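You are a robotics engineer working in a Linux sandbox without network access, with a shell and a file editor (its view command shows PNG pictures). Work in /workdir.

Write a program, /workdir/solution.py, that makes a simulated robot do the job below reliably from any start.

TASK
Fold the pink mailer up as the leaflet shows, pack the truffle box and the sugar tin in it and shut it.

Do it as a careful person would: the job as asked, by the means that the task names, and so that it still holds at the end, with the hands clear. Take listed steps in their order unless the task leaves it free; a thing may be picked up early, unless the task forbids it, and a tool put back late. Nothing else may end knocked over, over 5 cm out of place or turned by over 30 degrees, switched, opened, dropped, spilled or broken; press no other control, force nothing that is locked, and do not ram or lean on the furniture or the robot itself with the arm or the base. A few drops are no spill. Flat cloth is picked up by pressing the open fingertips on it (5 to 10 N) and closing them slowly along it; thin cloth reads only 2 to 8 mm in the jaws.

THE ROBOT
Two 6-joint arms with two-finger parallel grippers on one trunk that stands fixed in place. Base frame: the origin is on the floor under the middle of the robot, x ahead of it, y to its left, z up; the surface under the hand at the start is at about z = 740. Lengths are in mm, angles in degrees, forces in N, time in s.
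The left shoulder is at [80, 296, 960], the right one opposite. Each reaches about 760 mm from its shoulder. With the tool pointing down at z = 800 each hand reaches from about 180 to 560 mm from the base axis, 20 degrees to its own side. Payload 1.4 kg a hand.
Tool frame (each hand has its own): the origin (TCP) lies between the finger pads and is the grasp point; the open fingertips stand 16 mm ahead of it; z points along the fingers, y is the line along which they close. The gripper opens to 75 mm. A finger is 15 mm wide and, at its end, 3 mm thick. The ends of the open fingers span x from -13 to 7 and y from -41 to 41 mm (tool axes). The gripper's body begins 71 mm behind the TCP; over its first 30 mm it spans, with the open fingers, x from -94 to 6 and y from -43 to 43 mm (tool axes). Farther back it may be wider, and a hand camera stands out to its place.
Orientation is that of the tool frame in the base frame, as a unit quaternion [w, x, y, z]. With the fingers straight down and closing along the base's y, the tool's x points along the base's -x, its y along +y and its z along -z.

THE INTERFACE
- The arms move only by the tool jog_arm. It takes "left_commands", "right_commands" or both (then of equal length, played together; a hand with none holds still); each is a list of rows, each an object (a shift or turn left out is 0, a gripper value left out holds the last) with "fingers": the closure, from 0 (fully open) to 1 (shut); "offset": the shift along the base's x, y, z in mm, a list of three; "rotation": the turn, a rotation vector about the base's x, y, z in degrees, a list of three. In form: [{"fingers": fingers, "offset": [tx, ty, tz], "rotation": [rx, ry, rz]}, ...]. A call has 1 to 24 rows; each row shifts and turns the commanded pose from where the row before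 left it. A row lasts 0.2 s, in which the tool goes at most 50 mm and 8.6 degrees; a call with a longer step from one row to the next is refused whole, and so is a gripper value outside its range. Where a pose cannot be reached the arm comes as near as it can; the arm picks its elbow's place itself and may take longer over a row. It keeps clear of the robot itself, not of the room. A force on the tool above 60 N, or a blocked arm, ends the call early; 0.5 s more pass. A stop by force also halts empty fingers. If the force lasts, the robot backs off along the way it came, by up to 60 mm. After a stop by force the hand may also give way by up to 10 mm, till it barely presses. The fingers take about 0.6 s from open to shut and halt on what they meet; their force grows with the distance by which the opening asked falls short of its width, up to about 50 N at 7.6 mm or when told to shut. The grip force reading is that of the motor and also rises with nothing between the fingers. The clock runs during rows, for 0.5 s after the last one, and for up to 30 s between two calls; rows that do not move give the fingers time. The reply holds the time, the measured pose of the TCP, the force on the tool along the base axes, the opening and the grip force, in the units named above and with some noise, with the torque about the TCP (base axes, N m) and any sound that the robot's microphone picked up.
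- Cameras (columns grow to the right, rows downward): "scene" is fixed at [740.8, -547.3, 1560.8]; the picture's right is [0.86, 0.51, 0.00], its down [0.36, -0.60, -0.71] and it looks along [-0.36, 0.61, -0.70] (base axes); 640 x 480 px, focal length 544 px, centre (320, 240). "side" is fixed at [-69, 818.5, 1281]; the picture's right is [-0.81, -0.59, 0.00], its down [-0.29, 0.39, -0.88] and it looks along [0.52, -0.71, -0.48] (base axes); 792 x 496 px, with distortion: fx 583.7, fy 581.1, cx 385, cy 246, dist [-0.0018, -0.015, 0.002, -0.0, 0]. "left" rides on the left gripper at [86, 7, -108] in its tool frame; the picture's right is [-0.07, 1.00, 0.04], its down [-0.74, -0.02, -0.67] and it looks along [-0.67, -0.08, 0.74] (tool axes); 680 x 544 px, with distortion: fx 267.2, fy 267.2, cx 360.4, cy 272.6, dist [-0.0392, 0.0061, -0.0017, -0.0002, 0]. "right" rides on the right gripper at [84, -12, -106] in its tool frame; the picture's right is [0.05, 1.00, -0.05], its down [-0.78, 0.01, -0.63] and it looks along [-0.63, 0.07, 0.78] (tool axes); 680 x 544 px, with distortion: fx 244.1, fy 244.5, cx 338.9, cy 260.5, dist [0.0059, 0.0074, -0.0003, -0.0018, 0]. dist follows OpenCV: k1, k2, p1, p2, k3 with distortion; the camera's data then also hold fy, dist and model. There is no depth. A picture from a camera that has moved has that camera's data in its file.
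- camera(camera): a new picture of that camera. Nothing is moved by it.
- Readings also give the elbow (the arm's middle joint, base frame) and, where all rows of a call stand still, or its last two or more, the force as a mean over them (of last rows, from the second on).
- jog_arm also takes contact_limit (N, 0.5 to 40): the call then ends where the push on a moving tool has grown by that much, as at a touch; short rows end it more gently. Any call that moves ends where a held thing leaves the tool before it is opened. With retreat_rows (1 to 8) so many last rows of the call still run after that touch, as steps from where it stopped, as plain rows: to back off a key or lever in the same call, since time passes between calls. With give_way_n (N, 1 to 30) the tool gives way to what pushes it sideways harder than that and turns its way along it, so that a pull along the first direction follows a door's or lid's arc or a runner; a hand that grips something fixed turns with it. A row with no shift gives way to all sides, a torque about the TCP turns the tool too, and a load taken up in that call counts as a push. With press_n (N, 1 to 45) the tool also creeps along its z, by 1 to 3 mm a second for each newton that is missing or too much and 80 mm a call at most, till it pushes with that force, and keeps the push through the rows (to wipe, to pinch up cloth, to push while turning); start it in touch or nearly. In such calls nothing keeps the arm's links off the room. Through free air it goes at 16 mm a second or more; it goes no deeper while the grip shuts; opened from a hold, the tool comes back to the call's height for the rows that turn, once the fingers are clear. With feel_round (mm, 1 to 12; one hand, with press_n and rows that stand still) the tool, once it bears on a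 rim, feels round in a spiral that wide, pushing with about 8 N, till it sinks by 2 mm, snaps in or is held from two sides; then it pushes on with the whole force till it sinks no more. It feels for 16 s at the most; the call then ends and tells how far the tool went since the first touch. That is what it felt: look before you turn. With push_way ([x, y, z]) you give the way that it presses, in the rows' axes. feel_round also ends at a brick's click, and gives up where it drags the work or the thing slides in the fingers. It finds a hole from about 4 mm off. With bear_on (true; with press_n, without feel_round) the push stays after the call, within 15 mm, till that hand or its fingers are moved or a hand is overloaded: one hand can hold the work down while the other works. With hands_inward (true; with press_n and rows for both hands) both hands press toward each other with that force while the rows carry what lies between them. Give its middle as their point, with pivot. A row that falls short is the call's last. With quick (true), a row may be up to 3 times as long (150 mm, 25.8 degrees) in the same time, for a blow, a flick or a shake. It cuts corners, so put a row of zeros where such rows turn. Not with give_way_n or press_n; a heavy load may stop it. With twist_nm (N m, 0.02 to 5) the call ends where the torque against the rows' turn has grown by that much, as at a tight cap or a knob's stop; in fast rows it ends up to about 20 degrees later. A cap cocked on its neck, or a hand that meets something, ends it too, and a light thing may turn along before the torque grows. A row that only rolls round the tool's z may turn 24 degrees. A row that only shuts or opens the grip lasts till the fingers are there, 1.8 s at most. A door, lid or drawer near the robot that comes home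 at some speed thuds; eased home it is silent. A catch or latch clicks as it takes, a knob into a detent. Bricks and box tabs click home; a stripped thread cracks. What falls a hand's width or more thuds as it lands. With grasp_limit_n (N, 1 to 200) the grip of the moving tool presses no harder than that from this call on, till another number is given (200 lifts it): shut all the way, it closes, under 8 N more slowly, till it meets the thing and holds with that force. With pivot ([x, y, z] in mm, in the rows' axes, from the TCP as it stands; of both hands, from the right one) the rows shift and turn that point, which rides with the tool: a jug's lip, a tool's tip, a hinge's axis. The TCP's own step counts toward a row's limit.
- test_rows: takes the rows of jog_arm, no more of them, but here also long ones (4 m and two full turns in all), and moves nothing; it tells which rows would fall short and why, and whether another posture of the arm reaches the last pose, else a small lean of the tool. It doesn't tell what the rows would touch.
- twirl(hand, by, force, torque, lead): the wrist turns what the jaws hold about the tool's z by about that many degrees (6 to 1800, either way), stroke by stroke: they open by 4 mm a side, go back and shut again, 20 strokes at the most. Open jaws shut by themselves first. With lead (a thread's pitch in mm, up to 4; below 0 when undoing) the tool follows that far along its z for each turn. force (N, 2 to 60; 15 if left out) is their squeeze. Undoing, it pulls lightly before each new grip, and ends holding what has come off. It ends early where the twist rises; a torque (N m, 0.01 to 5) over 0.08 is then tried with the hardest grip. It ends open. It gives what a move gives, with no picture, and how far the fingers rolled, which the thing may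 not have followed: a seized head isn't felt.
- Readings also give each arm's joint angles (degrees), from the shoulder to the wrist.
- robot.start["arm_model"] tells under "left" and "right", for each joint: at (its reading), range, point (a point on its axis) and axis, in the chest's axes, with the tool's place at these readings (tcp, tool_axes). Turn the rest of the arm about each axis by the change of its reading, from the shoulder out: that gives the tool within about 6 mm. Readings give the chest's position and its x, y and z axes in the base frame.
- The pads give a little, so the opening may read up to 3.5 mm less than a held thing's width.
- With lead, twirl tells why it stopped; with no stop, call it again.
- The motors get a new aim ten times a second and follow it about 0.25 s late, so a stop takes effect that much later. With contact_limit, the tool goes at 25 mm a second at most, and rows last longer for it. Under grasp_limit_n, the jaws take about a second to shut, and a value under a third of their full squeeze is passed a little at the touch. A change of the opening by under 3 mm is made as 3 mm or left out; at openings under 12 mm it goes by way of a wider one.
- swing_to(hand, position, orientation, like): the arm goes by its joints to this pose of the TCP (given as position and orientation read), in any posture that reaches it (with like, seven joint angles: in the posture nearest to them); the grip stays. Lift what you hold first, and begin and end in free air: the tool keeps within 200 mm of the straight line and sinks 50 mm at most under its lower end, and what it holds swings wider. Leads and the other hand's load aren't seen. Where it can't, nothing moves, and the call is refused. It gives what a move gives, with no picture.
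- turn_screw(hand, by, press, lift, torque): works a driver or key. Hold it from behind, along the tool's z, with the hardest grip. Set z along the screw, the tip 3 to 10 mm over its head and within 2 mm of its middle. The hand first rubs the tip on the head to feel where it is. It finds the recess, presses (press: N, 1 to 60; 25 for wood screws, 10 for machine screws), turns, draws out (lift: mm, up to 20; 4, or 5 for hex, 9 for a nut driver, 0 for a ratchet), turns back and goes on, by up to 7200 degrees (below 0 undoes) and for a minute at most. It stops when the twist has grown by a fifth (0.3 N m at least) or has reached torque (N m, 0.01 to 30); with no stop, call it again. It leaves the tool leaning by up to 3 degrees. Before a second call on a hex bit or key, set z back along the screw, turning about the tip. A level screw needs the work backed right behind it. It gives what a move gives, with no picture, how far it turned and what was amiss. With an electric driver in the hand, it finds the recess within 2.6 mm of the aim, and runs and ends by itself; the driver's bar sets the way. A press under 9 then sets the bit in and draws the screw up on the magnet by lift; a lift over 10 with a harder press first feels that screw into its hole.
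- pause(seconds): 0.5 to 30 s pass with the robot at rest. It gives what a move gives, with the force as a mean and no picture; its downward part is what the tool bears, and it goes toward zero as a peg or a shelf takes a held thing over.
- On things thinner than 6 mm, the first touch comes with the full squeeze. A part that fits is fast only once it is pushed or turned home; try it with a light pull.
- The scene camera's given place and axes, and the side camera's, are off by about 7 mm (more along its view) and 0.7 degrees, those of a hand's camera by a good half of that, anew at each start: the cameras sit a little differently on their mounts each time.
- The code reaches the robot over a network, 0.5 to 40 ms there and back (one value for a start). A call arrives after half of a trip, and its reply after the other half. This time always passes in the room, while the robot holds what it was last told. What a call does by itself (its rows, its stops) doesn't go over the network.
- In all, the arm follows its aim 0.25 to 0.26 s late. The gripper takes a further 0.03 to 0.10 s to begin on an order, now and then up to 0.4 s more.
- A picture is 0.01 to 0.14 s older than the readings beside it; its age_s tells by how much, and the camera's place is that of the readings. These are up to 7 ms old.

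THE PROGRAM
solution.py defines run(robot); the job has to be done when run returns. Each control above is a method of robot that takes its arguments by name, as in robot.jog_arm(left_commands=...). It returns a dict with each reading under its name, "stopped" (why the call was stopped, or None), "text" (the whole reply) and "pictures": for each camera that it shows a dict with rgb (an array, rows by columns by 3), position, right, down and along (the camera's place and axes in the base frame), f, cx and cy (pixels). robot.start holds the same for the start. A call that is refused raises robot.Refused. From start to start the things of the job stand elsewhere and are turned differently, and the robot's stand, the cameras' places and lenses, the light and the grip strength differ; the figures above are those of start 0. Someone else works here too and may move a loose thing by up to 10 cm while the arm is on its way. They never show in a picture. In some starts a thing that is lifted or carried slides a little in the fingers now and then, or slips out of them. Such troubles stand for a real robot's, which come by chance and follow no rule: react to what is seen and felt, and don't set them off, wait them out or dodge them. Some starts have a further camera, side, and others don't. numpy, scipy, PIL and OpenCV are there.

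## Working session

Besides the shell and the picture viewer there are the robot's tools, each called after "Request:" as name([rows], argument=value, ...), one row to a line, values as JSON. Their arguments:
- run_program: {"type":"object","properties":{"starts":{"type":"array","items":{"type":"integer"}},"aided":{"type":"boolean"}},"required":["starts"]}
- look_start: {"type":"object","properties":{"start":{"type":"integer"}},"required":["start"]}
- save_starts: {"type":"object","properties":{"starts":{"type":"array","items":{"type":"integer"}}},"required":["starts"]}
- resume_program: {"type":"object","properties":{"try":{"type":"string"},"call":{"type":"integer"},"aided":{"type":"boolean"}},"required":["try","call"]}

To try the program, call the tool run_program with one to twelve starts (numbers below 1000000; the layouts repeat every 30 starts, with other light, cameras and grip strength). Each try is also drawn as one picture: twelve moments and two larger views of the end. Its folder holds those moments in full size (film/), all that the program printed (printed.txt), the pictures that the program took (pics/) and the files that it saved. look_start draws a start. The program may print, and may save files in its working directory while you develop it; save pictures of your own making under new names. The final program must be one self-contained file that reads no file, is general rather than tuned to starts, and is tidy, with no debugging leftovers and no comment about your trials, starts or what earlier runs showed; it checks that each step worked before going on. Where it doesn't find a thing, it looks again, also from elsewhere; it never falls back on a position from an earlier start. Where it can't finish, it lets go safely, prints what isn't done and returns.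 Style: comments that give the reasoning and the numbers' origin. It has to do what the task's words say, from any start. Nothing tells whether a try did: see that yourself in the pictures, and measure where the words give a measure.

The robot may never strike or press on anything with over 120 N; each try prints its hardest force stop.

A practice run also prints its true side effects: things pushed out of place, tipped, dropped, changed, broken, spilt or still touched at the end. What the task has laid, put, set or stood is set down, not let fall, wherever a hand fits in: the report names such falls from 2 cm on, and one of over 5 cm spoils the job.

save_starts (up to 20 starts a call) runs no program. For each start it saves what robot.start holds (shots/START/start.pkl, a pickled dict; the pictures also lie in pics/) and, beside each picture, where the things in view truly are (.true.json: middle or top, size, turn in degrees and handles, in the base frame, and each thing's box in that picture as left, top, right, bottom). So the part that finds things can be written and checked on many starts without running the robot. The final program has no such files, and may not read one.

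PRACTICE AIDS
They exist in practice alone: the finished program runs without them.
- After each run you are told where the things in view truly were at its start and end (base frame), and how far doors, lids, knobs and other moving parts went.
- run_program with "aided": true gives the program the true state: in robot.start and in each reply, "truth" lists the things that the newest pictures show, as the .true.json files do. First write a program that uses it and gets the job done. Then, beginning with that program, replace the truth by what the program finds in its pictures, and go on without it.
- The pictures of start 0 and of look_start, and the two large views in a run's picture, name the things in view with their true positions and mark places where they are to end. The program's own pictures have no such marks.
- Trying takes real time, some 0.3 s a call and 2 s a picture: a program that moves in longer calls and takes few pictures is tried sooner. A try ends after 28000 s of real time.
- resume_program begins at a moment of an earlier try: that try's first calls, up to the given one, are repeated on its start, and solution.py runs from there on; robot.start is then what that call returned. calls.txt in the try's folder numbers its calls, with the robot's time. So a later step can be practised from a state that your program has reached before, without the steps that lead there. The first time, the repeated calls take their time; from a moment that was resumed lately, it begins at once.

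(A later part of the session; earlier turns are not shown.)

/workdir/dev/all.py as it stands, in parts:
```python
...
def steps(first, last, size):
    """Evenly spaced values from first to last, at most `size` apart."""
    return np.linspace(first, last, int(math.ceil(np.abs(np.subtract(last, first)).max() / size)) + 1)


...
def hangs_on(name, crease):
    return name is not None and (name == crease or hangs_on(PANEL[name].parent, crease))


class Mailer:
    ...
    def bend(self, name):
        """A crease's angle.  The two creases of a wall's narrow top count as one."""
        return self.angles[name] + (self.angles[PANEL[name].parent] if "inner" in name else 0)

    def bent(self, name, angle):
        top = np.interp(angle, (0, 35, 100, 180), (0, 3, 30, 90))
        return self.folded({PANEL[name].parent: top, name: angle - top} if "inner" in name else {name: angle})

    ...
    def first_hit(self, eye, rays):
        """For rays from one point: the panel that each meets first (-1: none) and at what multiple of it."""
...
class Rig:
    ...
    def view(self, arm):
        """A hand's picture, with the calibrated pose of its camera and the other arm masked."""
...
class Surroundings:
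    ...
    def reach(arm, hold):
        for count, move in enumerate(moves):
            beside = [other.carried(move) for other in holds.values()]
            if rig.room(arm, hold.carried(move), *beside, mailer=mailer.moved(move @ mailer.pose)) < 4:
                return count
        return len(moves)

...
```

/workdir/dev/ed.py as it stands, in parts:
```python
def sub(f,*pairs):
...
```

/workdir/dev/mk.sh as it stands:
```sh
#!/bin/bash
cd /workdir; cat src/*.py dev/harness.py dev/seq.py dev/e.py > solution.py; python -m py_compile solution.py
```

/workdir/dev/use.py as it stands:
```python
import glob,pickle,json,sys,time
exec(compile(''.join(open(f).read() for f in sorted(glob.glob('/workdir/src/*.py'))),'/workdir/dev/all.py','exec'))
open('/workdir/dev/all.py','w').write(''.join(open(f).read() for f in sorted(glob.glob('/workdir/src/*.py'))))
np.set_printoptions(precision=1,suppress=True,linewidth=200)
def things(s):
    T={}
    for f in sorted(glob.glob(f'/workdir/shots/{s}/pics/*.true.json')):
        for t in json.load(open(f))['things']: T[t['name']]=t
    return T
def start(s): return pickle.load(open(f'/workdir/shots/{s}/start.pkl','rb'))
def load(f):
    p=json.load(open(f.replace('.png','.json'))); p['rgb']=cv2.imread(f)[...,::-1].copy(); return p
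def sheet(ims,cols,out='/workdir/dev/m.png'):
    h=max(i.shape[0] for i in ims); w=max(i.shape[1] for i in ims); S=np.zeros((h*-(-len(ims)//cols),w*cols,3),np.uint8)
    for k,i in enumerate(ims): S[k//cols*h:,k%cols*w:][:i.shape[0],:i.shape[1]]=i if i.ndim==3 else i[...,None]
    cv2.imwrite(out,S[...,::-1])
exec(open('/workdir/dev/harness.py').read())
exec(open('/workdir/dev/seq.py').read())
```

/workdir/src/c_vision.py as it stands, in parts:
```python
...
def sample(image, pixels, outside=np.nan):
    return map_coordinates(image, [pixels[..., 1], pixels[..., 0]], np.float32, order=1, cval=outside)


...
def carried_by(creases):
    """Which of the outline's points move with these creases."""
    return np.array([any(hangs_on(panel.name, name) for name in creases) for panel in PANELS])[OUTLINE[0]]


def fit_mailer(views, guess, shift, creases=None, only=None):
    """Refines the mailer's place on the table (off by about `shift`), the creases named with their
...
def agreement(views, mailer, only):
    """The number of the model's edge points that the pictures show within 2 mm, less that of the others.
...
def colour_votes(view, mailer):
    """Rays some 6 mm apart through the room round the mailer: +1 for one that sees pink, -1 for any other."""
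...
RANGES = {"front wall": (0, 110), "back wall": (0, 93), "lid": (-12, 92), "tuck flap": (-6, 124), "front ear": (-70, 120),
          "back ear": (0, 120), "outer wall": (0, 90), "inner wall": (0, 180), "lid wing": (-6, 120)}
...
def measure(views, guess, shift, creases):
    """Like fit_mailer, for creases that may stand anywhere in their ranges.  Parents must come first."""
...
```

```bash
cd /workdir; cat src/b_mailer.py src/e_motion.py
```

```text
# ------------------------------------------------------------------------------------------------
# The mailer.  Its frame lies in the middle of the base panel, half way through the card: x to the
# right, y toward the lid.  The outline is measured from pictures of the flat blank.
# ------------------------------------------------------------------------------------------------

HALF_CARD = 1.5
WALL_Y, LID_Y, TUCK_Y, TUCK_END = 59.0, 126.2, 240.8, 301.0
EAR_X, EAR_END, WING_X, WING_END = 90.0, 146.0, 82.0, 141.0
WALL_HEIGHT, ROLLED_WALL = 68.5, 9.4
OUTER_X, TOP_X, INNER_X, INNER_END = 93.3, 160.2, 167.1, 233.0


class Panel:
    """A convex piece of the blank, in the flat blank's coordinates.  Its first side is its crease;
    `sides` marks each side as a cut edge (c), a fold (f) or of no use to the cameras (-)."""

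    def __init__(self, name, parent, corners, sides, mirror=(1, 1)):
        self.name, self.parent, self.sides = name, parent, sides
        self.corners = np.c_[vec(*corners) * mirror, np.zeros(len(corners))]
        along = np.roll(self.corners, -1, 0) - self.corners
        outward = np.cross(along, EZ) / norm(along, axis=1)[:, None]
        self.outward = outward * np.sign(outward[0] @ (self.corners[0] - self.corners.mean(0)))
        self.limits = (self.outward * self.corners).sum(1)
        self.axis, self.away = np.cross(EZ, self.outward[0]), -self.outward[0]
        self.length, self.crease_length = np.ptp(self.corners @ self.away), norm(along[0])

    def spot(self, radius, across):
        """The point of the outer face that lies `radius` from the crease, at `across` along it."""
        return self.away * (self.corners[0] @ self.away + radius) + np.abs(self.axis) * across - HALF_CARD * EZ

    def beyond(self, points):
        """How far points of the flat blank lie outside this panel's outline."""
        return (points @ self.outward.T - self.limits).max(-1)


def cut_panels():
    def strip(half_width, near, far):
        return [(-half_width, near), (half_width, near), (half_width, far), (-half_width, far)]

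    def side_strip(near, far, near_half, far_half):
        return [(near, -near_half), (near, near_half), (far, far_half), (far, -far_half)]

    ear = [(EAR_X, 124), (EAR_X, 61.5), (143, 61.5), (EAR_END, 66), (EAR_END, 108), (121, 122)]
    wing = [(WING_X, 234), (WING_X, 127), (100, 133), (115, 144), (130, 160.5), (WING_END, 177.5), (WING_END, 213)]
    tuck = [(-78, TUCK_Y), (78, TUCK_Y), (78, 281), (72, 295), (56, TUCK_END),
            (-56, TUCK_END), (-72, 295), (-78, 281)]
    panels = [Panel("base", None, strip(OUTER_X, -WALL_Y, WALL_Y), "ffff"),
              Panel("front wall", "base", strip(EAR_X, -WALL_Y, -125.5), "ffcf"),
              Panel("back wall", "base", strip(EAR_X, WALL_Y, LID_Y), "ffff"),
              Panel("lid", "back wall", strip(WING_X, LID_Y, TUCK_Y), "ffff"),
              Panel("tuck flap", "lid", tuck, "fc--c--c")]
    for side, sign in SIDES.items():
        panels += [
            Panel(f"{side} front ear", "front wall", ear, "fc-ccc", (sign, -1)),
            Panel(f"{side} back ear", "back wall", ear, "fc-ccc", (sign, 1)),
            Panel(f"{side} outer wall", "base", side_strip(OUTER_X, TOP_X, 60.4, 60.4), "fcfc", (sign, 1)),
            Panel(f"{side} wall top", f"{side} outer wall", side_strip(TOP_X, INNER_X, 58, 56), "f-f-", (sign, 1)),
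            Panel(f"{side} inner wall", f"{side} wall top", side_strip(INNER_X, INNER_END, 56, 53), "fccc", (sign, 1)),
            Panel(f"{side} lid wing", "lid", wing, "fcccccc", (sign, 1))]
    return panels


PANELS = cut_panels()
PANEL = {panel.name: panel for panel in PANELS}
INDEX = {panel.name: i for i, panel in enumerate(PANELS)}
# Each panel's own plane, and those through its sides (repeated up to eight).
PLANES = np.array([[(0, 0, 1, 0), *np.resize(np.c_[panel.outward, -panel.limits], (8, 4))] for panel in PANELS])


def hangs_on(name, crease):
    return name is not None and (name == crease or hangs_on(PANEL[name].parent, crease))


class Mailer:
    """Where the mailer is and how far each crease is folded."""

    def __init__(self, pose, angles=None):
        self.pose = pose
        self.angles = {panel.name: 0.0 for panel in PANELS[1:]} | (angles or {})
        self.frames = [pose]
        for panel in PANELS[1:]:
            fold = motion(np.r_[0, 0, 0, panel.axis * self.angles[panel.name]], panel.corners[0])
            self.frames.append(self.frames[INDEX[panel.parent]] @ fold)
        self.planes = PLANES @ np.linalg.inv(self.frames)
        self.axes, self.middle = pose[:3, :3], pose[:3, 3]

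    def folded(self, angles):
        return Mailer(self.pose, self.angles | angles)

    def bend(self, name):
        """A crease's angle.  The two creases of a wall's narrow top count as one."""
        return self.angles[name] + (self.angles[PANEL[name].parent] if "inner" in name else 0)

    def bent(self, name, angle):
        top = np.interp(angle, (0, 35, 100, 180), (0, 3, 30, 90))
        return self.folded({PANEL[name].parent: top, name: angle - top} if "inner" in name else {name: angle})

    def moved(self, pose):
        return Mailer(pose, self.angles)

    def frame(self, name):
        """Takes a point of the flat blank to where it is now on that panel."""
        return self.frames[INDEX[name]]

    def point(self, x, y, z, on="base"):
        return place(self.frame(on), (x, y, z))

    def way(self, x, y, z, on="base"):
        return self.frame(on)[:3, :3] @ vec(x, y, z)

    def angle_to(self, name, point):
        """The angle at which a flap would reach this point."""
        panel = PANEL[name]
        offset = place(inverse(self.frame(panel.parent)), point) - panel.corners[0]
        return heading((offset @ panel.away, offset[2]))

    def lying(self):
        """The panels that lie flat on the table."""
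        return [panel.name for panel, frame in zip(PANELS, self.frames) if frame[2, 2] > cos(3)]

    def first_hit(self, eye, rays):
        """For rays from one point: the panel that each meets first (-1: none) and at what multiple of it."""
        nearest, which = np.full(len(rays), np.inf), np.full(len(rays), -1)
        for i, (panel, frame) in enumerate(zip(PANELS, self.frames)):
            start, way = (eye - frame[:3, 3]) @ frame[:3, :3], rays @ frame[:3, :3]
            reach = (math.copysign(HALF_CARD, start[2]) - start[2]) / (way[:, 2] + 1e-12)
            hit = (reach > 0) & (reach < nearest) & (panel.beyond(start + way * reach[:, None]) < 0.3)
            nearest[hit], which[hit] = reach[hit], i
        return which, nearest

    def distance(self, points, skip=()):
        """Distance from each point to the card, leaving out the named panels."""
        keep = [i for i, panel in enumerate(PANELS) if panel.name not in skip]
        offsets = self.planes[keep] @ np.c_[points, np.ones(len(points))].T
        return np.hypot(offsets[:, 1:].max(1, initial=0), offsets[:, 0]).min(0, initial=1e4) - HALF_CARD


# ------------------------------------------------------------------------------------------------
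# Moving.  The joints are springs, so a push is made by commanding each joint beyond its place by
# torque / stiffness, and it is felt from how far the joints stay behind their command.
# ------------------------------------------------------------------------------------------------

STIFFNESS = np.radians([80, 80, 80, 10, 10, 10])  # N m per degree, from pressing on the table
FRICTION_LAG = vec(0.16, 0.32, 0.26, 0.3, 0.24, 0.2)  # degrees by which a moving joint trails
OPEN = 75.0
TIP = vec(2, 0, 16)  # the middle of the fingers' ends
PAD = vec(1, 0, 8)  # where shut jaws bear on card
PALM = vec(6, 0, -64)  # the edge of the gripper's body between the fingers


class Aim:
    """A waypoint: the tool point `at` lies at `point` and pushes with `force`; the jaws are `gap` apart."""

    def __init__(self, point, axes, gap, at=TIP, force=(0, 0, 0)):
        self.point, self.axes, self.gap = vec(*point), axes, gap
        self.at, self.force = vec(*at), vec(*force)
        self.pose = pose_of(axes, self.point - axes @ self.at)
        self.shapes = {}

    def but(self, shift=0, **changes):
        given = dict(point=self.point + shift, axes=self.axes, gap=self.gap, at=self.at, force=self.force)
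        return Aim(**given | changes)

    def slack(self, shift=0):
        return self.but(shift, force=(0, 0, 0))

    def carried(self, change):
        turn = change[:3, :3]
        return self.but(point=place(change, self.point), axes=turn @ self.axes, force=turn @ self.force)

    def toward(self, other, share):
        def mix(first, second):
            return first + (second - first) * share

        return Aim(mix(place(self.pose, other.at), other.point),
                   rot(rotvec_of(other.axes @ self.axes.T) * share) @ self.axes,
                   mix(self.gap, other.gap), other.at, mix(self.force, other.force))


def tool_axes(camera_heading, lean=(0, 0)):
    """Fingers down, the camera toward a heading, then the wrist leant by so many degrees along x and y."""
    return rot((-lean[1], lean[0], 0)) @ rot_z(camera_heading) @ np.diag([1.0, -1, -1])


def balls(*stations):
    """A row of touching balls through stations (x, y, z, radius)."""
    return np.vstack([steps(vec(*a), vec(*b), max(4, 0.4 * (a[3] + b[3]))) for a, b in zip(stations, stations[1:])])


# The robot's shape as balls, from the given sizes and from pictures.  A finger is a three-cornered
# plate: its edge on the camera's side runs along z, the other at 45 degrees.
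FINGER_BALLS = np.vstack([balls((5.7, 1.3, 14.7, 1.3), (-4, 11, -48, 11)),
                          balls((-1.5, 1.3, 14.7, 1.3), (-30, 6, -22, 6), (-52, 9, -43, 10), (-82, 12, -58, 15))])
HAND_BALLS = np.vstack([*(balls((-82, y, -68, 13), (-6, y, -68, 13)) for y in (-30, 0, 30)),
                        balls((-44, 0, -166, 29), (-44, 0, -100, 29)), balls((-10, 0, -120, 9), (75, 0, -120, 9)),
                        [(90, 0, -116, 24)]])
LINK_BALLS = [balls((0, 0, 130, 33), (0, 0, 264, 38)), balls((0, 0, 0, 48), (60, 0, 60, 48), (110, 0, 60, 30), (245, 0, 60, 30)),
              vec((0, 0, 0, 36), (74, 0, 50, 32), (74, 0, 70, 32))]
FINGERS = 2 * len(FINGER_BALLS)
GRIPPER = FINGERS + len(HAND_BALLS)
RADII = np.vstack([FINGER_BALLS, FINGER_BALLS, HAND_BALLS, *LINK_BALLS])[:, 3]


def arm_balls(side, q, gap):
    """The balls' centres: first the fingers, then the rest of the hand, then the links."""
    *links, _, tool = link_poses(side, q)
    finger = FINGER_BALLS + vec(0, gap / 2, 0, 0)
    parts = [(tool, np.vstack([finger, finger * vec(1, -1, 1, 1), HAND_BALLS])), *zip(links, LINK_BALLS)]
    return np.vstack([place(pose, part[:, :3]) for pose, part in parts])


class Arm:
    """One arm: what it was told, what it reads, and where it truly is."""

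    def __init__(self, side, reply):
        self.side, self.sign = side, SIDES[side]
        self.calibration = Calibration(side)
        self.correction = np.eye(4)
        self.way_out, self.load, self.taken_at = [], None, None
        self.lag, self.trim = np.zeros(6), np.zeros(6)
        self.read(reply)
        self.told_gap = self.gap
        self.start_afresh()

    def read(self, reply):
        w, x, y, z = reply[f"{self.side}_orientation"]
        self.reading = pose_of(Rotation.from_quat([x, y, z, w]).as_matrix(), reply[f"{self.side}_position"])
        self.joints = solve_joints(self.side, self.reading)[0]
        self.gap = reply[f"{self.side}_width"]

    def start_afresh(self):
        self.told, self.wanted, self.lag = self.reading, self.joints, np.zeros(6)
        self.aim_here()

    def aim_here(self):
        pose = self.correction @ tool_pose(self.side, self.wanted + self.calibration.joint_error(self.wanted))
        self.aim = Aim(place(pose, TIP), pose[:3, :3], self.told_gap)

    @property
    def pose(self):
        error = self.calibration.joint_error(self.joints, self.aim.force, self.aim.at)
        return self.correction @ tool_pose(self.side, self.joints + error)

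    @property
    def point(self):
        return place(self.pose, self.aim.at)

    @property
    def push(self):
        """The force that the tool exerts, good to a newton or two."""
        behind = (solve_joints(self.side, self.told)[0] - self.lag - self.trim - self.joints) / FRICTION_LAG
        slopes = levers(self.side, self.joints, self.aim.at) / (STIFFNESS * FRICTION_LAG)[:, None]
        return np.linalg.lstsq(slopes, behind, rcond=None)[0]

    def joints_for(self, aim):
        """What the joints should read at an aim, what to add for its force, and the room to the limits."""
        q = solve_joints(self.side, inverse(self.correction) @ aim.pose)
        wanted = q[0] - self.calibration.joint_error(q[0], aim.force, aim.at)
        spring = levers(self.side, wanted, aim.at) @ aim.force / STIFFNESS
        return wanted, spring, min(q[1], (wanted + spring - JOINT_LOW).min(), (JOINT_HIGH - wanted - spring).min())

    def shape_at(self, aim):
        """The arm's balls where they are and where they are commanded to be, and its room to its own limits.
        The robot keeps itself clear by the commanded posture, keeps its hands 160 mm ahead of its middle,
        and takes an arm for blocked whose joint stays some 20 degrees behind."""
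        if self.side not in aim.shapes:
            wanted, spring, joint_room = self.joints_for(aim)
            q = solve_joints(self.side, inverse(self.correction) @ aim.pose)[0]
            told = arm_balls(self.side, wanted + spring, aim.gap)
            room = min(2 * joint_room, 4 * (17 - np.abs(spring).max()),
                       (told[:, 0] - RADII)[np.r_[:GRIPPER, -3:0]].min() - 160)
            aim.shapes[self.side] = (place(self.correction, arm_balls(self.side, q, aim.gap)), told,
                                     room if joint_room > 0 else joint_room - 50)
        return aim.shapes[self.side]

    def row_to(self, aim):
        wanted, spring, _ = self.joints_for(aim)
        self.lag = np.clip(self.lag + 2 * (wanted - self.wanted), -FRICTION_LAG, FRICTION_LAG)
        change = change_between(self.told, tool_pose(self.side, wanted + spring + self.lag + self.trim))
        change /= max(1, norm(change[:3]) / 49, norm(change[3:]) / 8.5)
        self.told = pose_of(rot(change[3:]) @ self.told[:3, :3], self.told[:3, 3] + change[:3])
        self.aim, self.wanted = aim, wanted
        gap = 0 if self.load else aim.gap
        if abs(gap - self.told_gap) > 3.1 or gap == 0:  # The jaws make no steps under 3 mm.
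            self.told_gap = gap
        return {"offset": change[:3].tolist(), "rotation": change[3:].tolist(),
                "fingers": float(np.clip(1 - self.told_gap / OPEN, 0, 1))}


class Rig:
    """Both arms and the cameras, with what is known of the things that they must keep clear of."""

    def __init__(self, robot):
        self.robot = robot
        self.left, self.right = self.arms = [Arm(side, robot.start) for side in SIDES]
        self.fixed_cameras = [name for name in ("scene", "side") if name in robot.start["pictures"]]
        self.fixed_poses = {}
        self.mailer, self.surroundings = None, None
        self.goods, self.packed, self.dropped = {}, {}, {}  # on the table, in the mailer, and yet to be found again
        self.clicks, self.latched, self.attempt = 0, [], 0

    @property
    def table(self):
        return self.mailer.middle[2] - HALF_CARD

    def other(self, arm):
        return self.left if arm is self.right else self.right

    def take(self, reply):
        for arm in self.arms:
            arm.read(reply)
        self.clicks += reply["text"].count("click")

    def follow(self, paths, speed=30, rest=0, **options):
        """Runs arms through their lists of aims side by side, at `speed` millimetres a row."""
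        rows = [{arm: arm.aim for arm in paths}]
        for i in range(max(len(path) for path in paths.values())):
            legs = {arm: (rows[-1][arm], path[min(i, len(path) - 1)]) for arm, path in paths.items()}
            # A newton of push is some 4 mm of command.
            count = math.ceil(max(max(norm(end.point - place(start.pose, end.at)) / speed, 0.5,
                                      norm(end.force - start.force) * 4 / max(speed, 10),
                                      norm(rotvec_of(end.axes @ start.axes.T)) / min(7.5, speed))
                                  for start, end in legs.values()) - 1e-6)
            rows += [{arm: start.toward(end, (k + 1) / count) for arm, (start, end) in legs.items()} for k in range(count)]
        rows = rows[1:] + rows[-1:] * rest
        for first in range(0, len(rows), 24):
            reply = self.robot.jog_arm(**options, **{
                f"{arm.side}_commands": [arm.row_to(row[arm]) for row in rows[first:first + 24]] for arm in paths})
            self.take(reply)
            stopped = reply["stopped"] or ("out of reach" if "short" in reply["text"] else "")
            if stopped:
                debug(stopped, reply["left_contact_force"], reply["right_contact_force"])
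                holding = {arm: [arm.aim] for arm in self.arms if arm.aim.force.any()}
                for arm in self.arms:
                    arm.start_afresh()
                if "left the tool" not in stopped or any(arm.load for arm in self.arms):
                    raise Trouble(f"a move ended early: {stopped}")
                # Card that gives way between the jaws also counts as a thing lost.
                done = first + int(re.search(r"row (\d+)", stopped)[1]) - 1
                return self.follow(holding | {arm: [row[arm] for row in rows[done:]] for arm in paths}, speed, **options)

    def move(self, arm, *aims, **options):
        self.follow({arm: aims}, **options)

    def room(self, arm, aim, beside=None, mailer=None, touching=()):
        """An arm's least spare room (about millimetres) at an aim, with the other arm at the aim `beside`.
        The fingers may touch the table, card that lies on it and the panels and goods named."""
        mailer = mailer or self.mailer
        centres, told, own_room = arm.shape_at(aim)
        if own_room < -50:
            return own_room
        spare = [own_room, (centres[:, 2] - RADII)[FINGERS:].min() - self.table - 8,
                 (mailer.distance(centres[FINGERS:]) - RADII[FINGERS:]).min() - 3,
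                 (mailer.distance(centres[:FINGERS], [*mailer.lying(), *touching]) - RADII[:FINGERS]).min() * 2]
        if self.surroundings:
            spare.append((self.surroundings.room(centres) - RADII).min() - 5)
        spare += [(cdist(centres, good.corners).min(1) - RADII).min() for name, good in self.goods.items() if name not in touching]
        if beside:
            others = self.other(arm).shape_at(beside)
            true, told = (cdist(*pair) - RADII - RADII[:, None] for pair in zip((centres, told), others))
            spare += [true.min() - 3, told[GRIPPER:].min() - 22, told[:, GRIPPER:].min() - 22]
        return min(spare)

    def travel(self, arm, goal):
        """Takes one arm through free air, joint by joint, by way of a detour if the straight way is blocked."""
        other, start = self.other(arm), arm.aim.slack()
        arm.correction = arm.calibration.root

        def between(first, last):
            ends = [solve_joints(arm.side, inverse(arm.correction) @ aim.pose)[0] for aim in (first, last)]
            poses = [arm.correction @ tool_pose(arm.side, q) for q in steps(*ends, 2.5)[1:-1]]
            return [Aim(place(pose, TIP), pose[:3, :3], last.gap) for pose in poses] + [last]

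        def spare(aim):
            least = min(self.room(arm, aim, other.aim), place(aim.pose, TIP)[2] - self.table)
            if not arm.load:
                return least
            load = place(aim.pose, arm.load.corners)
            return min(least, self.mailer.distance(load).min(), self.surroundings.room(load).min(), load[:, 2].min() - self.table)

        def room_along(path, at_first, at_last, worst=-np.inf):
            # Near its ends a path can have no more room than they have.
            least = np.inf
            for k in sorted(range(len(path) - 1), key=lambda k: abs(k - len(path) / 2)):
                least = min(least, spare(path[k]) - min(30, at_first - 2 + 2 * k, at_last + 2 * (len(path) - k - 3)))
                if least < worst:
                    break
            return least

        def exits(aim):
            ways = [-aim.axes[:, 2], *itertools.product((-1, 0, 1), (-1, 0, 1), (0.4, 1.5))]
            ends = [end for end in (aim.but(90 * unit(way)) for way in ways) if arm.joints_for(end)[2] > 0]
            ends.sort(key=lambda end: -room_along([*between(aim, end), end], spare(aim), np.inf))
            return [[], *([end] for end in ends[:4]), *([end, end.but(80 * EZ)] for end in ends[:1])]

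        def routes():
            yield start, goal
            ways = itertools.product(exits(start), ([], [self.parked(arm)]), exits(goal))
            yield from sorted(([start, *out, *middle, *back[::-1], goal] for out, middle, back in ways), key=len)

        at_start, at_goal, best = spare(start), spare(goal), (-np.inf, None)
        for route in routes():
            if all(arm.joints_for(aim)[2] > 0 for aim in route[1:]):
                path = [aim for leg in zip(route, route[1:]) for aim in between(*leg)]
                best = max(best, (room_along(path, at_start, at_goal, best[0]), path), key=lambda entry: entry[0])
                if best[0] >= 0:
                    break
        if best[0] < 0: explain_travel(self, arm, best, at_start, at_goal)
        if best[1] is None or min(map(spare, best[1])) < min(0, at_start, at_goal) - 4:
            raise Trouble(f"no free way for the {arm.side} arm")
        # Every second point is a row, and the last rows slow down.
        *path, before, goal = start, *best[1]
        self.move(arm, *path[1::2], *(before.toward(goal, share) for share in (0, 0.7, 1)), speed=48)
        # What is left of the miss in free air is the error in the robot's own weight compensation.
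        arm.trim = arm.trim + 0.3 * (arm.wanted - arm.joints)

    def bring(self, goals):
        """Takes the arms to their goals in turn.  The second first makes way if it has to."""
        (first, goal), *_ = goals.items()
        if self.room(first, goal, self.other(first).aim) < min(15, self.room(first, goal)):
            self.park(self.other(first))
        for arm, goal in goals.items():
            self.travel(arm, goal)

    def parked(self, arm):
        return Aim((330, -340 * arm.sign, self.table + 200), tool_axes(180), arm.aim.gap)

    def park(self, *arms):
        for arm in arms:
            if norm(place(arm.aim.pose, TIP) - self.parked(arm).point) > 20:
                self.travel(arm, self.parked(arm))

    def fixed_view(self, name):
        """A fixed camera's picture, with its calibrated pose once that is known, and the arms masked."""
        view = View(self.robot.camera(camera=name)["pictures"][name])
        if name in self.fixed_poses:
            view.pose, view.anchor, view.doubt = self.fixed_poses[name], self.mailer.middle, vec(1, 1, 1, 0.3, 0.3, 0.2)
        for arm in self.arms:
            view.hide(arm.shape_at(arm.aim)[0], RADII)
        return view

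    def all_views(self):
        return [*map(self.fixed_view, self.fixed_cameras), *map(self.view, self.arms)]

    def view(self, arm):
        """A hand's picture, with the calibrated pose of its camera and the other arm masked."""
        view = View(self.robot.camera(camera=arm.side)["pictures"][arm.side])
        arm.correction = arm.calibration.root
        view.side, view.joints, view.gap = arm.side, arm.joints, arm.gap
        view.mount = inverse(arm.reading) @ view.pose
        view.pose = arm.pose @ arm.calibration.mount(view.mount)
        view.anchor, view.doubt = arm.pose[:3, 3], vec(1.5, 1.5, 1.5, 0.35, 0.35, 0.35)
        view.hide(self.other(arm).shape_at(self.other(arm).aim)[0][GRIPPER:], RADII[GRIPPER:])
        return view
```

```bash
cd /workdir; cat src/g_survey.py src/h_strokes.py; cat dev/v2.py dev/ed.py dev/lg.sh
```

```text
# ------------------------------------------------------------------------------------------------
# Looking round.
# ------------------------------------------------------------------------------------------------

CAMERA_PLACE = vec(86, 0, -108)
CLEAR_SIGHT = unit((-0.45, 0, 0.89))  # the middle of what the hand does not hide from its camera


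def sighting(target, axes, distance, gap=OPEN):
    """The aim from which the hand's camera sees a point from this far."""
    return Aim(target - distance * axes @ CLEAR_SIGHT + axes @ (TIP - CAMERA_PLACE), axes, gap)


def calibration_aims(rig, arm, count=9):
    """Postures that show the blank and differ as much as they can, in a short round."""
    target = rig.mailer.point(0, 50, 0)
    homeward = heading(arm_root(arm.side) - target)
    choices = [sighting(target, tool_axes(homeward + turn, lean), distance) for turn in range(-100, 101, 25)
               for lean in itertools.product((-35, -15, 5, 25), (-35, -12, 12, 35)) for distance in (290, 370)]
    choices = [aim for aim in choices if aim.point[2] > rig.table + 120 and 260 < aim.point[0] < 540
               and rig.room(arm, aim, rig.other(arm).aim) > 20]
    joints = vec(arm.joints, *(arm.joints_for(aim)[0] for aim in choices))
    apart, picked = cdist(*[joints * vec(3, 2, 1.5, 1, 1.2, 0.6)] * 2), [0]
    for _ in range(min(count, len(choices))):
        picked.append(int(apart[picked].min(0).argmax()))
    tour = [picked.pop(0)]
    while picked:
        tour.append(picked.pop(int(np.abs(joints[picked] - joints[tour[-1]]).max(1).argmin())))
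    return [choices[i - 1] for i in tour[1:]]


def adopt_calibration(rig, views, touches=()):
    calibrations, blank, miss = calibrate(views, touches, rig.mailer.pose)
    debug("calibrated", len(views), miss)
    if miss > 2.8:  # twice what the joints' play explains
        raise Trouble("the pictures of the blank do not agree")
    for view in (*views, *touches):
        view.pose = blank @ inverse(rig.mailer.pose) @ view.pose
    rig.mailer = Mailer(blank)
    for arm in rig.arms:
        arm.calibration = calibrations[arm.side]
        arm.correction = arm.calibration.root
        arm.aim_here()


def fitted(view, blank):
    """Fits a view's pose to the blank.  Gives the view in a list, which is empty if it does not fit."""
    fit_mailer([view], blank, 0.01)
    return [view] if fit_mailer([view], blank, 0.01)[1] > 0.65 else []


def touch_blank(rig, arm):
    """A view with the fingertips resting on the blank, which tells how far they are from the camera."""
    points = sorted((rig.mailer.point(x, y, HALF_CARD) for x in (-50, 0, 50) for y in (-30, 30)),
                    key=lambda point: norm(point - arm_root(arm.side)))
    hold = choose((aim for point in points for aim in presses(rig, arm, point, 3, 0)), lambda aim: [rig.room(arm, aim)])
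    rig.travel(arm, hold.slack(40 * EZ))
    rig.move(arm, hold.slack(), hold.but(force=-3 * EZ), speed=10)
    view = rig.view(arm)
    view.doubt, expected = view.doubt * 2, view.eye
    rig.move(arm, hold.slack(), hold.slack(60 * EZ))
    rig.park(arm)
    if not fitted(view, rig.mailer) or norm(view.eye - expected) > 10:
        raise Trouble("the blank is not where it was")
    return view


def survey(rig):
    """Finds the blank, calibrates arms and cameras on it, and maps the table."""
    pose, score = search_blank(rig.all_views(), 741.5)
    if score < 0.4:
        raise Trouble("the flat blank is not to be seen")
    rig.mailer, views = Mailer(pose), []
    rig.park(*rig.arms)
    for arm in rig.arms:
        for aim in calibration_aims(rig, arm):
            rig.travel(arm, aim)
            view = rig.view(arm)
            yaw = round(heading(rig.mailer.axes[:, 0]))
            seen = search_blank([view], rig.mailer.middle[2], range(yaw - 9, yaw + 10, 3))[0]
            view.pose, view.doubt = rig.mailer.pose @ inverse(seen) @ view.pose, vec(8, 8, 8, 2, 2, 2)
            views += fitted(view, rig.mailer)
        rig.park(arm)
    if min(sum(view.side == side for view in views) for side in SIDES) < 5:
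        raise Trouble("too few pictures show the blank clearly")
    adopt_calibration(rig, views)
    adopt_calibration(rig, views, [touch_blank(rig, arm) for arm in rig.arms])
    map_table(rig, views)


def map_table(rig, views):
    """Finds the goods and whatever else is on the table."""
    now = [*map(rig.view, rig.arms)]
    for name in rig.fixed_cameras:
        view = rig.fixed_view(name)
        view.doubt = view.doubt * 2
        if fitted(view, rig.mailer):
            rig.fixed_poses[name] = view.pose
            now.append(view)
    for name in (BOX, TIN):
        if good := find_good(views + now, name, rig.table):
            rig.goods[name] = good
        else:
            seek(rig, name, rig.mailer.middle)
    earlier = list(rig.goods.values())
    follow_goods(rig, now)
    rig.surroundings = Surroundings(views + now, rig.mailer, [*earlier, *rig.goods.values()])


def follow_goods(rig, views):
    """Notes where a good has gone if someone has moved it."""
    for name, good in rig.goods.items():
        seen = find_good(views, name, rig.table)
        if seen and 20 < norm(seen.middle - good.middle) < 130:
            debug("moved", name, good.middle, seen.middle)
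            rig.goods[name] = seen


def look(rig, *arms, shift=4, creases=()):
    """Measures the mailer anew from where these hands are, and corrects their own places by the same fit."""
    views = [*map(rig.view, arms), *map(rig.fixed_view, ["scene"] if creases else [])]
    given = [view.pose for view in views]
    for leeway in (1, 2.5):
        for view, pose in zip(views, given):
            view.pose, view.doubt = pose, view.doubt * leeway
        mailer, share = (measure if creases else fit_mailer)(views, rig.mailer, shift * leeway, creases)
        if share > 0.62:
            break
    if share < 0.45:
        raise Trouble("the mailer is not as it was expected")
    rig.mailer = mailer
    for arm, view, pose in zip(arms, views, given):
        arm.correction = view.pose @ inverse(pose) @ arm.calibration.root
    follow_goods(rig, views[len(arms):])
    return share


def relocate(rig, creases):
    """Finds the mailer anew, first from afar and then with both hands' cameras on it."""
    rig.park(*rig.arms)
    views = rig.all_views()
    rig.mailer = measure(views, search_mailer(views, rig.mailer), 8, creases)[0]
    follow_goods(rig, views)
    for arm in rig.arms:
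        aims = (sighting(rig.mailer.point(0, 20, 60), tool_axes(180 + turn * arm.sign, (-lean, -lean * arm.sign)), distance)
                for distance in (340, 380, 300) for lean in (10, 20, 0) for turn in (45, 20, 70))
        rig.travel(arm, choose(aims, lambda aim: [rig.room(arm, aim, rig.other(arm).aim)], enough=25))
    look(rig, *rig.arms, shift=8, creases=creases)


# ------------------------------------------------------------------------------------------------
# Working with one hand while the other holds.  A stroke is a list of stages: an aim for the working
# hand, and the mailer as it is then.  A plan makes a stroke for a mailer.
# ------------------------------------------------------------------------------------------------


def choose(options, room_of, enough=6):
    """The first of the options that leaves enough room, or else the one that leaves most."""
    best = (-np.inf, None)
    for option in options:
        least = np.inf
        for room in room_of(option):
            least = min(least, room)
            if least <= best[0]:
                break
        best = max(best, (least, option), key=lambda entry: entry[0])
        if best[0] >= enough:
            break
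    explain(*best) if best[0] < enough else 0
    if best[0] < -4:
        raise Trouble("the hands find no room")
    return best[1]


def presses(rig, arm, point, force, gap):
    """Ways for a hand to press the card down with both fingertips at a point."""
    for lean, turn in itertools.product((15, 28, 40), (0, 25, -25, 45, -45, 75, -75)):
        toward = heading(arm_root(arm.side) - point) + turn
        press = Aim(point, tool_axes(toward, lean * vec(cos(toward), sin(toward))), gap, (6.5, 0, 16), -force * EZ)
        if rig.room(arm, press) > 0:
            yield press


def floor_holds(rig, arm, stages, rows=(0, 12, 24, -20, 33), columns=(0, 20, -20, 45, -45, 70, -70), gaps=(40, 70)):
    """Holds on the flat card, each after the aim that leads to it.  Those near the line of the stroke's push
    come first; with open jaws and 30 N a hold stands about 1 N m of twist."""
    points = [rig.mailer.point(x * arm.sign, y, HALF_CARD) for y in rows for x in columns]
    twists = [max(abs(np.cross(aim.point - point, aim.force)[2]) for aim, _ in stages) for point in points]
    force = 12 + 1.4 * max(norm(aim.force) for aim, _ in stages)
    for twist, point in sorted(zip(twists, points), key=lambda entry: entry[0]):
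        for press in presses(rig, arm, point, force, gaps[-1] if twist > 500 else gaps[0]) if twist < 1100 else ():
            yield press.slack(30 * EZ), press


def side_panels(side):
    return [f"{side} {part}" for part in ("outer wall", "wall top", "inner wall", "front ear", "back ear")]


def wall_grip(mailer, side, gap, lift=0, lean=0):
    """Jaws astride a side wall, the outer finger along its outside, the palm just on its top."""
    sign = SIDES[side]
    return Aim(mailer.point(sign * (OUTER_X + HALF_CARD), -34, 72 + lift),
               mailer.axes @ rot_y(sign * lean) @ tool_axes(-90, (0, -40)), gap, PALM - sign * max(gap, ROLLED_WALL) / 2 * EY)


def wall_holds(rig, arm, stages):
    """The hold on a finished side wall."""
    hold = wall_grip(rig.mailer, arm.side, ROLLED_WALL - 2.5).but(force=-12 * EZ)
    yield hold.slack(70 * EZ - 30 * hold.axes[:, 2]).but(gap=44), hold


def front_holds(rig, arm, stages):
    """Jaws on the front wall, with the hand leaning out of the lid's way, just clear of the side wall."""
    for lean in (45, 38, 52):
        axes = rig.mailer.axes @ tool_axes(90 - 90 * arm.sign, (lean * arm.sign, 0))
        hold = Aim(rig.mailer.point((76 - 28 * sin(lean) / cos(lean)) * arm.sign, -WALL_Y, 48), axes, 0, force=-15 * EZ)
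        yield hold.slack(20 * EZ - 25 * axes[:, 2]).but(gap=30), hold


def rim_holds(rig, arm, stages, x=88):
    """Both fingertips on a side wall's top.  Too far in they still rest on it, but too far out they slip off."""
    for lean, row in itertools.product((52, 47, 58), (-22, -30)):
        axes = rig.mailer.axes @ tool_axes(90 - 90 * arm.sign, (lean * arm.sign, 0))
        hold = Aim(rig.mailer.point(x * arm.sign, row, WALL_HEIGHT), axes, 44, (7, 0, 16), -18 * EZ)
        yield hold.slack(rig.mailer.way(5 * arm.sign, 0, 20)), hold


def coarse_first(stroke):
    """The stages in the order in which room is checked: the ends, then ever more between."""
    return [stroke[0], stroke[-1], *(stroke[k] for k in sorted(range(1, len(stroke) - 1), key=lambda k: -(k & -k)))]


def set_up(rig, arm, plans, touching, holds=floor_holds, creases=()):
    """Picks a plan and brings the hand to its start.  The other hand takes hold of the mailer, unless it
    already holds it.  Gives the stroke's aims, for the mailer as it is seen from there."""
    holder, before = rig.other(arm), rig.mailer
    holding = holder.aim.force.any()

    def options():
        for plan in plans:
            stages = coarse_first(plan(before))
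            if all(rig.room(arm, aim, None, state, touching) > -4 for aim, state in stages):
                for above, hold in [(holder.aim, holder.aim)] if holding else holds(rig, holder, stages):
                    yield plan, stages, above, hold

    def room_of(option):
        _, stages, above, hold = option
        yield from (rig.room(arm, aim, braced(hold, aim), state, touching) for aim, state in stages)
        if not holding:
            yield from (rig.room(holder, above, aim, state) for aim, state in stages[:2])
            astride = hold.but(gap=above.gap)
            lift = 8 * EZ * (hold.point[2] > rig.table + 20)
            yield from (rig.room(holder, braced(astride, aim).but(lift), None, state) for aim, state in stages)

    plan, stages, above, hold = choose(options(), room_of)
    note(plan.keywords, place(inverse(before.pose), hold.point)[:2], before.axes.T @ hold.axes[:, 2] * 10)
    if holding:
        rig.travel(arm, stages[0][0])
        look(rig, arm, creases=creases)
    else:
        rig.bring({holder: above, arm: stages[0][0]})
        look(rig, arm, holder, creases=creases)
        if not is_at(rig, before.pose, 2.5):
            raise Trouble("the mailer has moved")
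        above, hold = (aim.carried(rig.mailer.pose @ inverse(before.pose)) for aim in (above, hold))
        holder.way_out = [hold.slack(), hold.slack().but(gap=above.gap), above]
        landing = hold.but(force=-2 * EZ)
        rig.move(holder, *holder.way_out[::-1], landing, landing, hold, speed=15)
        show(rig, holder, "hold")
        if holder.point[2] < hold.point[2] - 15:
            raise Trouble(f"the {holder.side} hand has slipped off")
    return [aim for aim, _ in plan(rig.mailer)]


def braced(hold, aim):
    """The hold, pushing against the working hand: the card slides easily on the table."""
    return hold.but(force=vec(*-0.7 * aim.force[:2], hold.force[2])) if aim.force.any() or hold.force[:2].any() else hold


def work(rig, arm, *aims, **options):
    holder = rig.other(arm)
    rig.follow({arm: aims, holder: [braced(holder.aim, aim) for aim in aims]}, **options)


def drive(rig, arm, aims, parts, most, repeats=1, **options):
    """Works through the aims in some parts.  Creases differ, so the push that was missing at the end of one
    part, up to `most`, is added in the next.  The last aim is repeated while the hand stays short of it."""
    ways, extra = [unit(way + 1e-9) for way in np.gradient([aim.point for aim in aims], axis=0)], 0
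    for part in [*np.array_split(range(len(aims)), parts), *[[-1]] * repeats]:
        work(rig, arm, *(aims[k].but(force=aims[k].force + extra * ways[k]) for k in part), **options)
        extra = np.clip((arm.push - aims[part[-1]].force) @ ways[part[-1]], 0, most)
        if CHUNK or repeats > 1: show(rig, arm)
        if part[-1] == -1 and (aims[-1].point - arm.point) @ ways[-1] < 3:
            break


def let_go(rig, holder):
    way_out, holder.way_out = holder.way_out, []
    rig.move(holder, *way_out, speed=20)


def finish_stroke(rig, arm, expected):
    """Lets go, and measures the creases that are expected to have come to rest at new angles."""
    let_go(rig, rig.other(arm))
    for name, angle in expected.items():
        rig.mailer = rig.mailer.bent(name, angle)
    look(rig, arm, rig.other(arm), creases=list(expected))


"python v2.py GLOB : errors of measure() on dumped looks"
from v1 import *
from multiprocessing import Pool
def one(f):
    V,d=load_views(f); cr=list(d['kw'].get('creases') or [])
    if not cr or not d['truth']: return []
    G=Mailer(d['pose'] if norm(d['pose']-d['out'][0])<8 else d['out'][0],d['angles']); T=Mailer(*d['out']).folded(tr(d)); t=time.time(); M,s=measure(V,G,d['kw'].get('shift',4),cr)
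    return [(SHORT[k].lstrip('lr') or 'l',M.bend(k)-T.bend(k),Mailer(*d['out']).bend(k)-T.bend(k),f[14:-4],s,time.time()-t) for k in cr if k in tr(d)]
if __name__=='__main__':
    R=[r for o in Pool(2).map(one,sorted(f for g in sys.argv[1:] for f in glob.glob('/workdir/runs/%s*/look*.pkl'%g)),1) for r in o]
    for k in sorted({r[0] for r in R}):
        e=np.abs([r[1:3] for r in R if r[0]==k]); print(k,len(e),'mean',e.mean(0),'max',e.max(0),[(r[3],round(r[1])) for r in R if r[0]==k and abs(r[1])>5])
    print('share min',min(r[4] for r in R),'time max',max(r[5] for r in R))
def sub(f,*pairs):
    import glob
    f=glob.glob('/workdir/src/%s*'%f)[0] if '/' not in f else f; s=open(f).read()
    for a,b in zip(pairs[::2],pairs[1::2]):
        if isinstance(a,tuple):
            i=s.index(a[0]); j=s.index(a[1],i) if a[1] else len(s); s=s[:i]+b+s[j:]
        else:
            assert s.count(a)==1,(s.count(a),a); s=s.replace(a,b)
    open(f,'w').write(s)
#!/bin/bash
# lg.sh RUN FROM [TO] : log between two patterns, lid angles only
awk -v a="$2" -v b="${3:-zzzz}" '$0~a{p=1} p&&$0~b{exit} p' /workdir/runs/$1*/log.txt | sed -E "s/ (${HIDE:-fw|bw|[lr][fb]e|[lr]ow|[lr]wt|[lr]iw})=-?[0-9]+//g" | grep -v "^ ('\| room [0-9]\| travel" | cut -c1-150
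```

```bash
cd /workdir/dev; cat > p.py <<'EOF'
from ed import sub
sub('c_','''        beyond = pixels + normals * 2.5 * reach[:, None]
        if len(beyond):
            merit -= BEYOND * (sample(view.pink, beyond, 0) > 0.5) * (mailer.first_hit(view.eye, view.rays(beyond))[0] < 0)
''','',
('import os; BEYOND','def search_mailer'),'''def measure(views, guess, shift, creases):
    """Like fit_mailer, for creases that may stand anywhere in their ranges.  Parents must come first.
    The lid's edges can be mistaken for the tray's, so for it and its flaps the pink area counts too."""
    mailer = fit_mailer(views, guess, shift, only=~carried_by(creases))[0]
    colours = [(view.eye, *colour_votes(view, mailer)) for view in views]

    def merit(name, only, state):
        score = agreement(views, state, only) - 0.08 * abs(state.bend(name) - guess.bend(name))
        for eye, rays, votes in colours if hangs_on(name, "lid") else ():
            score += 0.1 * votes[state.first_hit(eye, rays)[0] >= 0].sum()
        return score

    for k, name in enumerate(creases):
        angles = steps(*RANGES[name.removeprefix("left ").removeprefix("right ")], 1 if name in ("back wall", "lid") else 2)
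        mailer = max((mailer.bent(name, angle) for angle in angles), key=partial(merit, name, ~carried_by(creases[k + 1:])))
    return fit_mailer(views, mailer, 2, dict.fromkeys(creases, 2))


''')
EOF
python p.py; ./mk.sh; cat v1.py; time python v2.py 104 105 106; cat ../runs/104_start4/cks.txt | tail -8; cat ../runs/104_start13/cks.txt | tail -8
```

```text
from use import *
def tr(d): return {p.name:d['truth']['pink mailer '+p.name]['now'] for p in PANELS[1:] if 'pink mailer '+p.name in d['truth']}
def draw(v,M,scale=0.6):
    im=np.ascontiguousarray(np.clip(v.rgb*190,0,255).astype(np.uint8)); n,_,px,_=expected_edges(v,M)
    for p in px: cv2.circle(im,(int(p[0]),int(p[1])),1,(0,0,255),-1)
    return cv2.resize(im,None,fx=scale,fy=scale,interpolation=cv2.INTER_AREA)
if __name__=='__main__':
    ims=[]
    for f in sorted(glob.glob('/workdir/runs/088_start13/look*.pkl')):
        V,d=load_views(f)
        if not d['kw'].get('creases'): continue
        M=Mailer(d['pose'],d['angles']|tr(d)); M,s=fit_mailer(V,M,4); print(f[-7:-4],[SHORT[k] for k in d['kw']['creases']],'%.2f'%s); ims.append(draw(V[0],M,.5))
    sheet(ims[:16],4)
be 16 mean [0.2 0.2] max [0.7 0.7] []
bw 6 mean [0.2 0.2] max [0.4 0.4] []
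fe 22 mean [3.9 3.9] max [36.6 36.6] [('104_start13/look189', 37), ('104_start13/look223', 37)]
fw 29 mean [0.3 0.3] max [0.8 0.8] []
iw 16 mean [1.4 1.4] max [5.6 5.6] [('104_start5/look325', -6)]
l 35 mean [1.2 1.6] max [ 8.2 13.5] [('106_start13/look560', -8)]
ow 8 mean [0.7 0.7] max [1.9 1.9] []
tf 18 mean [2.8 2.8] max [18.4 18.4] [('104_start13/look527', 6), ('104_start4/look503', -8), ('105_start4/look508', -12), ('106_start13/look560', 18)]
w 17 mean [2.2 1.9] max [7.9 7.8] [('104_start13/look481', -8), ('104_start19/look488', -8)]
share min 0.6627218934911243 time max 5.770209312438965
cls 360 646
ptb 383 689
pst 407 732
frlw 430 766
fllw 453 802
ftf 476 840
sl 491 876
sl1 504 901
cls 413 769
ptb 436 812
pst 459 848
frlw 482 882
fllw 505 919
ftf 528 958
sl 543 992
sl1 557 1020
real	2m39.058s
user	5m14.171s
sys	0m0.567s
```

Request:
resume_program(try="104_start4", call=476, aided=true)

```text
start 4: the program ran to its end; ended at 889 s after 37 calls; force stops 0; side effects: none; picture: runs/107_start4/film.png
truly, at the start (base frame, mm): pink mailer middle [333.0, 15.0, 734.0], turned -102.0 degrees; truffle box middle [288.0, 256.0, 743.0], turned -140.0 degrees; pink mailer inside top [337.0, 14.0, 735.0], turned -102.0 degrees; sugar tin middle [386.0, -351.0, 742.0], turned -141.0 degrees; pink mailer left outer wall middle [360.0, 140.0, 734.0], turned to -0.0 degrees (shut 90.0, open 0.0); pink mailer left wall top middle [367.0, 176.0, 734.0], turned to -0.0 degrees (shut 90.0, open 0.0); pink mailer left inner wall middle [375.0, 211.0, 734.0], turned to -0.0 degrees (shut 90.0, open 0.0); pink mailer left back ear middle [446.0, 110.0, 734.0], turned to 0.0 degrees (shut 90.0, open 0.0); pink mailer left front ear middle [268.0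, 148.0, 734.0], turned to -0.0 degrees (shut 90.0, open 0.0); pink mailer right outer wall middle [306.0, -109.0, 734.0], turned to -0.0 degrees (shut 90.0, open 0.0); pink mailer right wall top middle [299.0, -145.0, 734.0], turned to 0.0 degrees (shut 90.0, open 0.0); pink mailer right inner wall middle [291.0, -180.0, 734.0], turned to 0.0 degrees (shut 90.0, open 0.0); pink mailer right back ear middle [398.0, -117.0, 734.0], turned to 0.0 degrees (shut 90.0, open 0.0); pink mailer back wall middle [424.0, -4.0, 734.0], turned to -0.0 degrees (shut 90.0, open 0.0); pink mailer right front ear middle [220.0, -79.0, 734.0], turned to -0.0 degrees (shut 90.0, open 0.0); pink mailer front wall middle [243.0, 35.0, 734.0], turned to 0.0 degrees (shut 90.0, open 0.0)
truly, at the end (base frame, mm): pink mailer middle [425.0, 0.0, 734.0], turned -91.0 degrees; pink mailer left wall top middle [427.0, 91.0, 801.0], turned to 92.8 degrees (shut 90.0, open 0.0); pink mailer left lid wing middle [428.0, 79.0, 774.0], turned to 96.8 degrees (shut 90.0, open 0.0); pink mailer left outer wall middle [427.0, 94.0, 767.0], turned to 89.6 degrees (shut 90.0, open 0.0); pink mailer left inner wall middle [427.0, 87.0, 767.0], turned to 86.6 degrees (shut 90.0, open 0.0); pink mailer lid middle [426.0, 0.0, 798.0], turned to 91.5 degrees (shut 90.0, open 0.0); pink mailer left back ear middle [459.0, 90.0, 765.0], turned to 89.5 degrees (shut 90.0, open 0.0); pink mailer front wall middle [366.0, 1.0, 767.0], turned to 89.3 degrees (shut 90.0, open 0.0); pink mailer tuck flap middle [369.0, 1.0, 766.0], turned to 88.1 degrees (shut 90.0, open 0.0); pink mailer right wall top middle [424.0, -90.0, 801.0], turned to 93.6 degrees (shut 90.0, open 0.0); pink mailer right lid wing middle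 [426.0, -80.0, 774.0], turned to 94.8 degrees (shut 90.0, open 0.0); pink mailer right front ear middle [391.0, -89.0, 766.0], turned to 89.5 degrees (shut 90.0, open 0.0); pink mailer right inner wall middle [424.0, -86.0, 767.0], turned to 85.8 degrees (shut 90.0, open 0.0); pink mailer right outer wall middle [424.0, -93.0, 767.0], turned to 89.6 degrees (shut 90.0, open 0.0); pink mailer back wall middle [484.0, 0.0, 767.0], turned to 90.8 degrees (shut 90.0, open 0.0); leaflet middle [762.0, 102.0, 865.0], turned -85.0 degrees
truly, parts that move: pink mailer left outer wall turns from 90 (shut) to 0 (open) degrees: -0 at the start, -0 to 89.7 on the way, 89.6 at the end; pink mailer left wall top turns from 90 (shut) to 0 (open) degrees: -0 at the start, -0 to 94.8 on the way, 92.8 at the end; pink mailer left inner wall turns from 90 (shut) to 0 (open) degrees: -0 at the start, -0 to 86.6 on the way, 86.6 at the end; pink mailer left back ear turns from 90 (shut) to 0 (open) degrees: 0 at the start, 0 to 89.5 on the way, 89.5 at the end; pink mailer left front ear turns from 90 (shut) to 0 (open) degrees: -0 at the start, -0 to 89.5 on the way, 89.5 at the end; pink mailer right outer wall turns from 90 (shut) to 0 (open) degrees: -0 at the start, -0 to 89.6 on the way, 89.6 at the end; pink mailer right wall top turns from 90 (shut) to 0 (open) degrees: 0 at the start, 0 to 93.7 on the way, 93.6 at the end; pink mailer right inner wall turns from 90 (shut) to 0 (open) degrees: 0 at the start, 0 to 85.8 on the way, 85.8 at the end
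```

```bash
cd /workdir/dev; cat ../runs/107*/printed.txt; ./lg.sh 107 == 
```

```text
== shut the lid 0
#481 look rl 0.84 [426.4 4.5] -88.7
 #482 hold l [-89.9 -23.5 68.4] err [0.6 -1.5 -0.1] push [-0.5 0.1 -17.2] w 44.0
 #483 r [9.7 14.4 195.4] err [-0.3 -3.9 -0.1] push [0.1 0.2 -0.5] w 53.3
 #484 TRUE [434, 7, 734] -88 tf=73 llw=97 rlw=95
 #485 r [12.2 13.9 166.7] err [2.2 -3. -6.9] push [-0.5 1.7 -4.1] w 53.3
 #486 TRUE [434, 7, 734] -88 l=1 tf=108 llw=97 rlw=95
 #487 r [12.1 -7.8 150. ] err [2.1 -13.9 -10.1] push [0. 1.7 -4.1] w 49.2
 #488 TRUE [434, 7, 734] -88 l=14 tf=115 llw=97 rlw=95
 #489 r [12.1 -23.1 136.4] err [2.1 -8.3 -8.2] push [0.1 1.6 -4.4] w 49.2
 #490 TRUE [434, 7, 734] -88 l=24 tf=115 llw=97 rlw=95
 #491 r [10.9 -33.9 123.9] err [0.9 -2.6 -0.7] push [-0.7 2.2 -5.6] w 49.6
 #492 TRUE [434, 7, 734] -88 l=32 tf=115 llw=97 rlw=95
 #493 r [13. -43.2 100.2] err [3. -0.7 -0.9] push [-1. 2.9 -5.1] w 48.5
 #494 TRUE [436, 7, 734] -88 l=46 tf=115 llw=97 rlw=95
 #495 r [13. -43.7 75.4] err [3. 4. -0.3] push [-0.4 2.4 -2.5] w 47.7
 #496 TRUE [443, 7, 734] -88 l=61 tf=115 llw=97 rlw=95
stopped in row 5 (right hand): the held thing left the tool; the commanded pose is now the measured one [0.7, 0.5, -0.3] [-1.2, -1.0, 1.2]
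 #498 r [12.5 -21.2 80.9] err [2.5 -10.6 -13.2] push [0.8 -1.1 -0.9] w 45.5
 #499 TRUE [434, 5, 734] -89 l=78 tf=100 llw=97 rlw=95
 #500 r [16.1 -31.5 63.8] err [6.1 -17.3 -18.3] push [0.6 -0.4 -2.3] w 69.9
 #501 TRUE [425, 0, 734] -91 l=91 tf=88 llw=97 rlw=95
 #502 r [17.4 -31.2 62.4] err [7.4 -15.6 -5. ] push [-2.2 3.4 -9.3] w 69.6
 #503 TRUE [425, 0, 734] -91 l=92 tf=88 llw=97 rlw=95
 #503 r [17.4 -31.2 62.4] err [7.4 -15.6 -5. ] push [-2.2 3.4 -9.3] w 69.6
 #504 TRUE [425, 0, 734] -91 l=92 tf=88 llw=97 rlw=95
 #506 r [15.4 -32. 62.5] err [5.4 -16.3 -4.9] push [-1.6 2.9 -17.3] w 69.6
 #507 TRUE [425, 0, 734] -91 l=92 tf=88 llw=97 rlw=95
#512 look rl 0.86 [414.7 -3.2] -91.6 l=90(-2) tf=90(+2)
 #513 TRUE [425, 0, 734] -91 l=92 tf=88 llw=97 rlw=95
```

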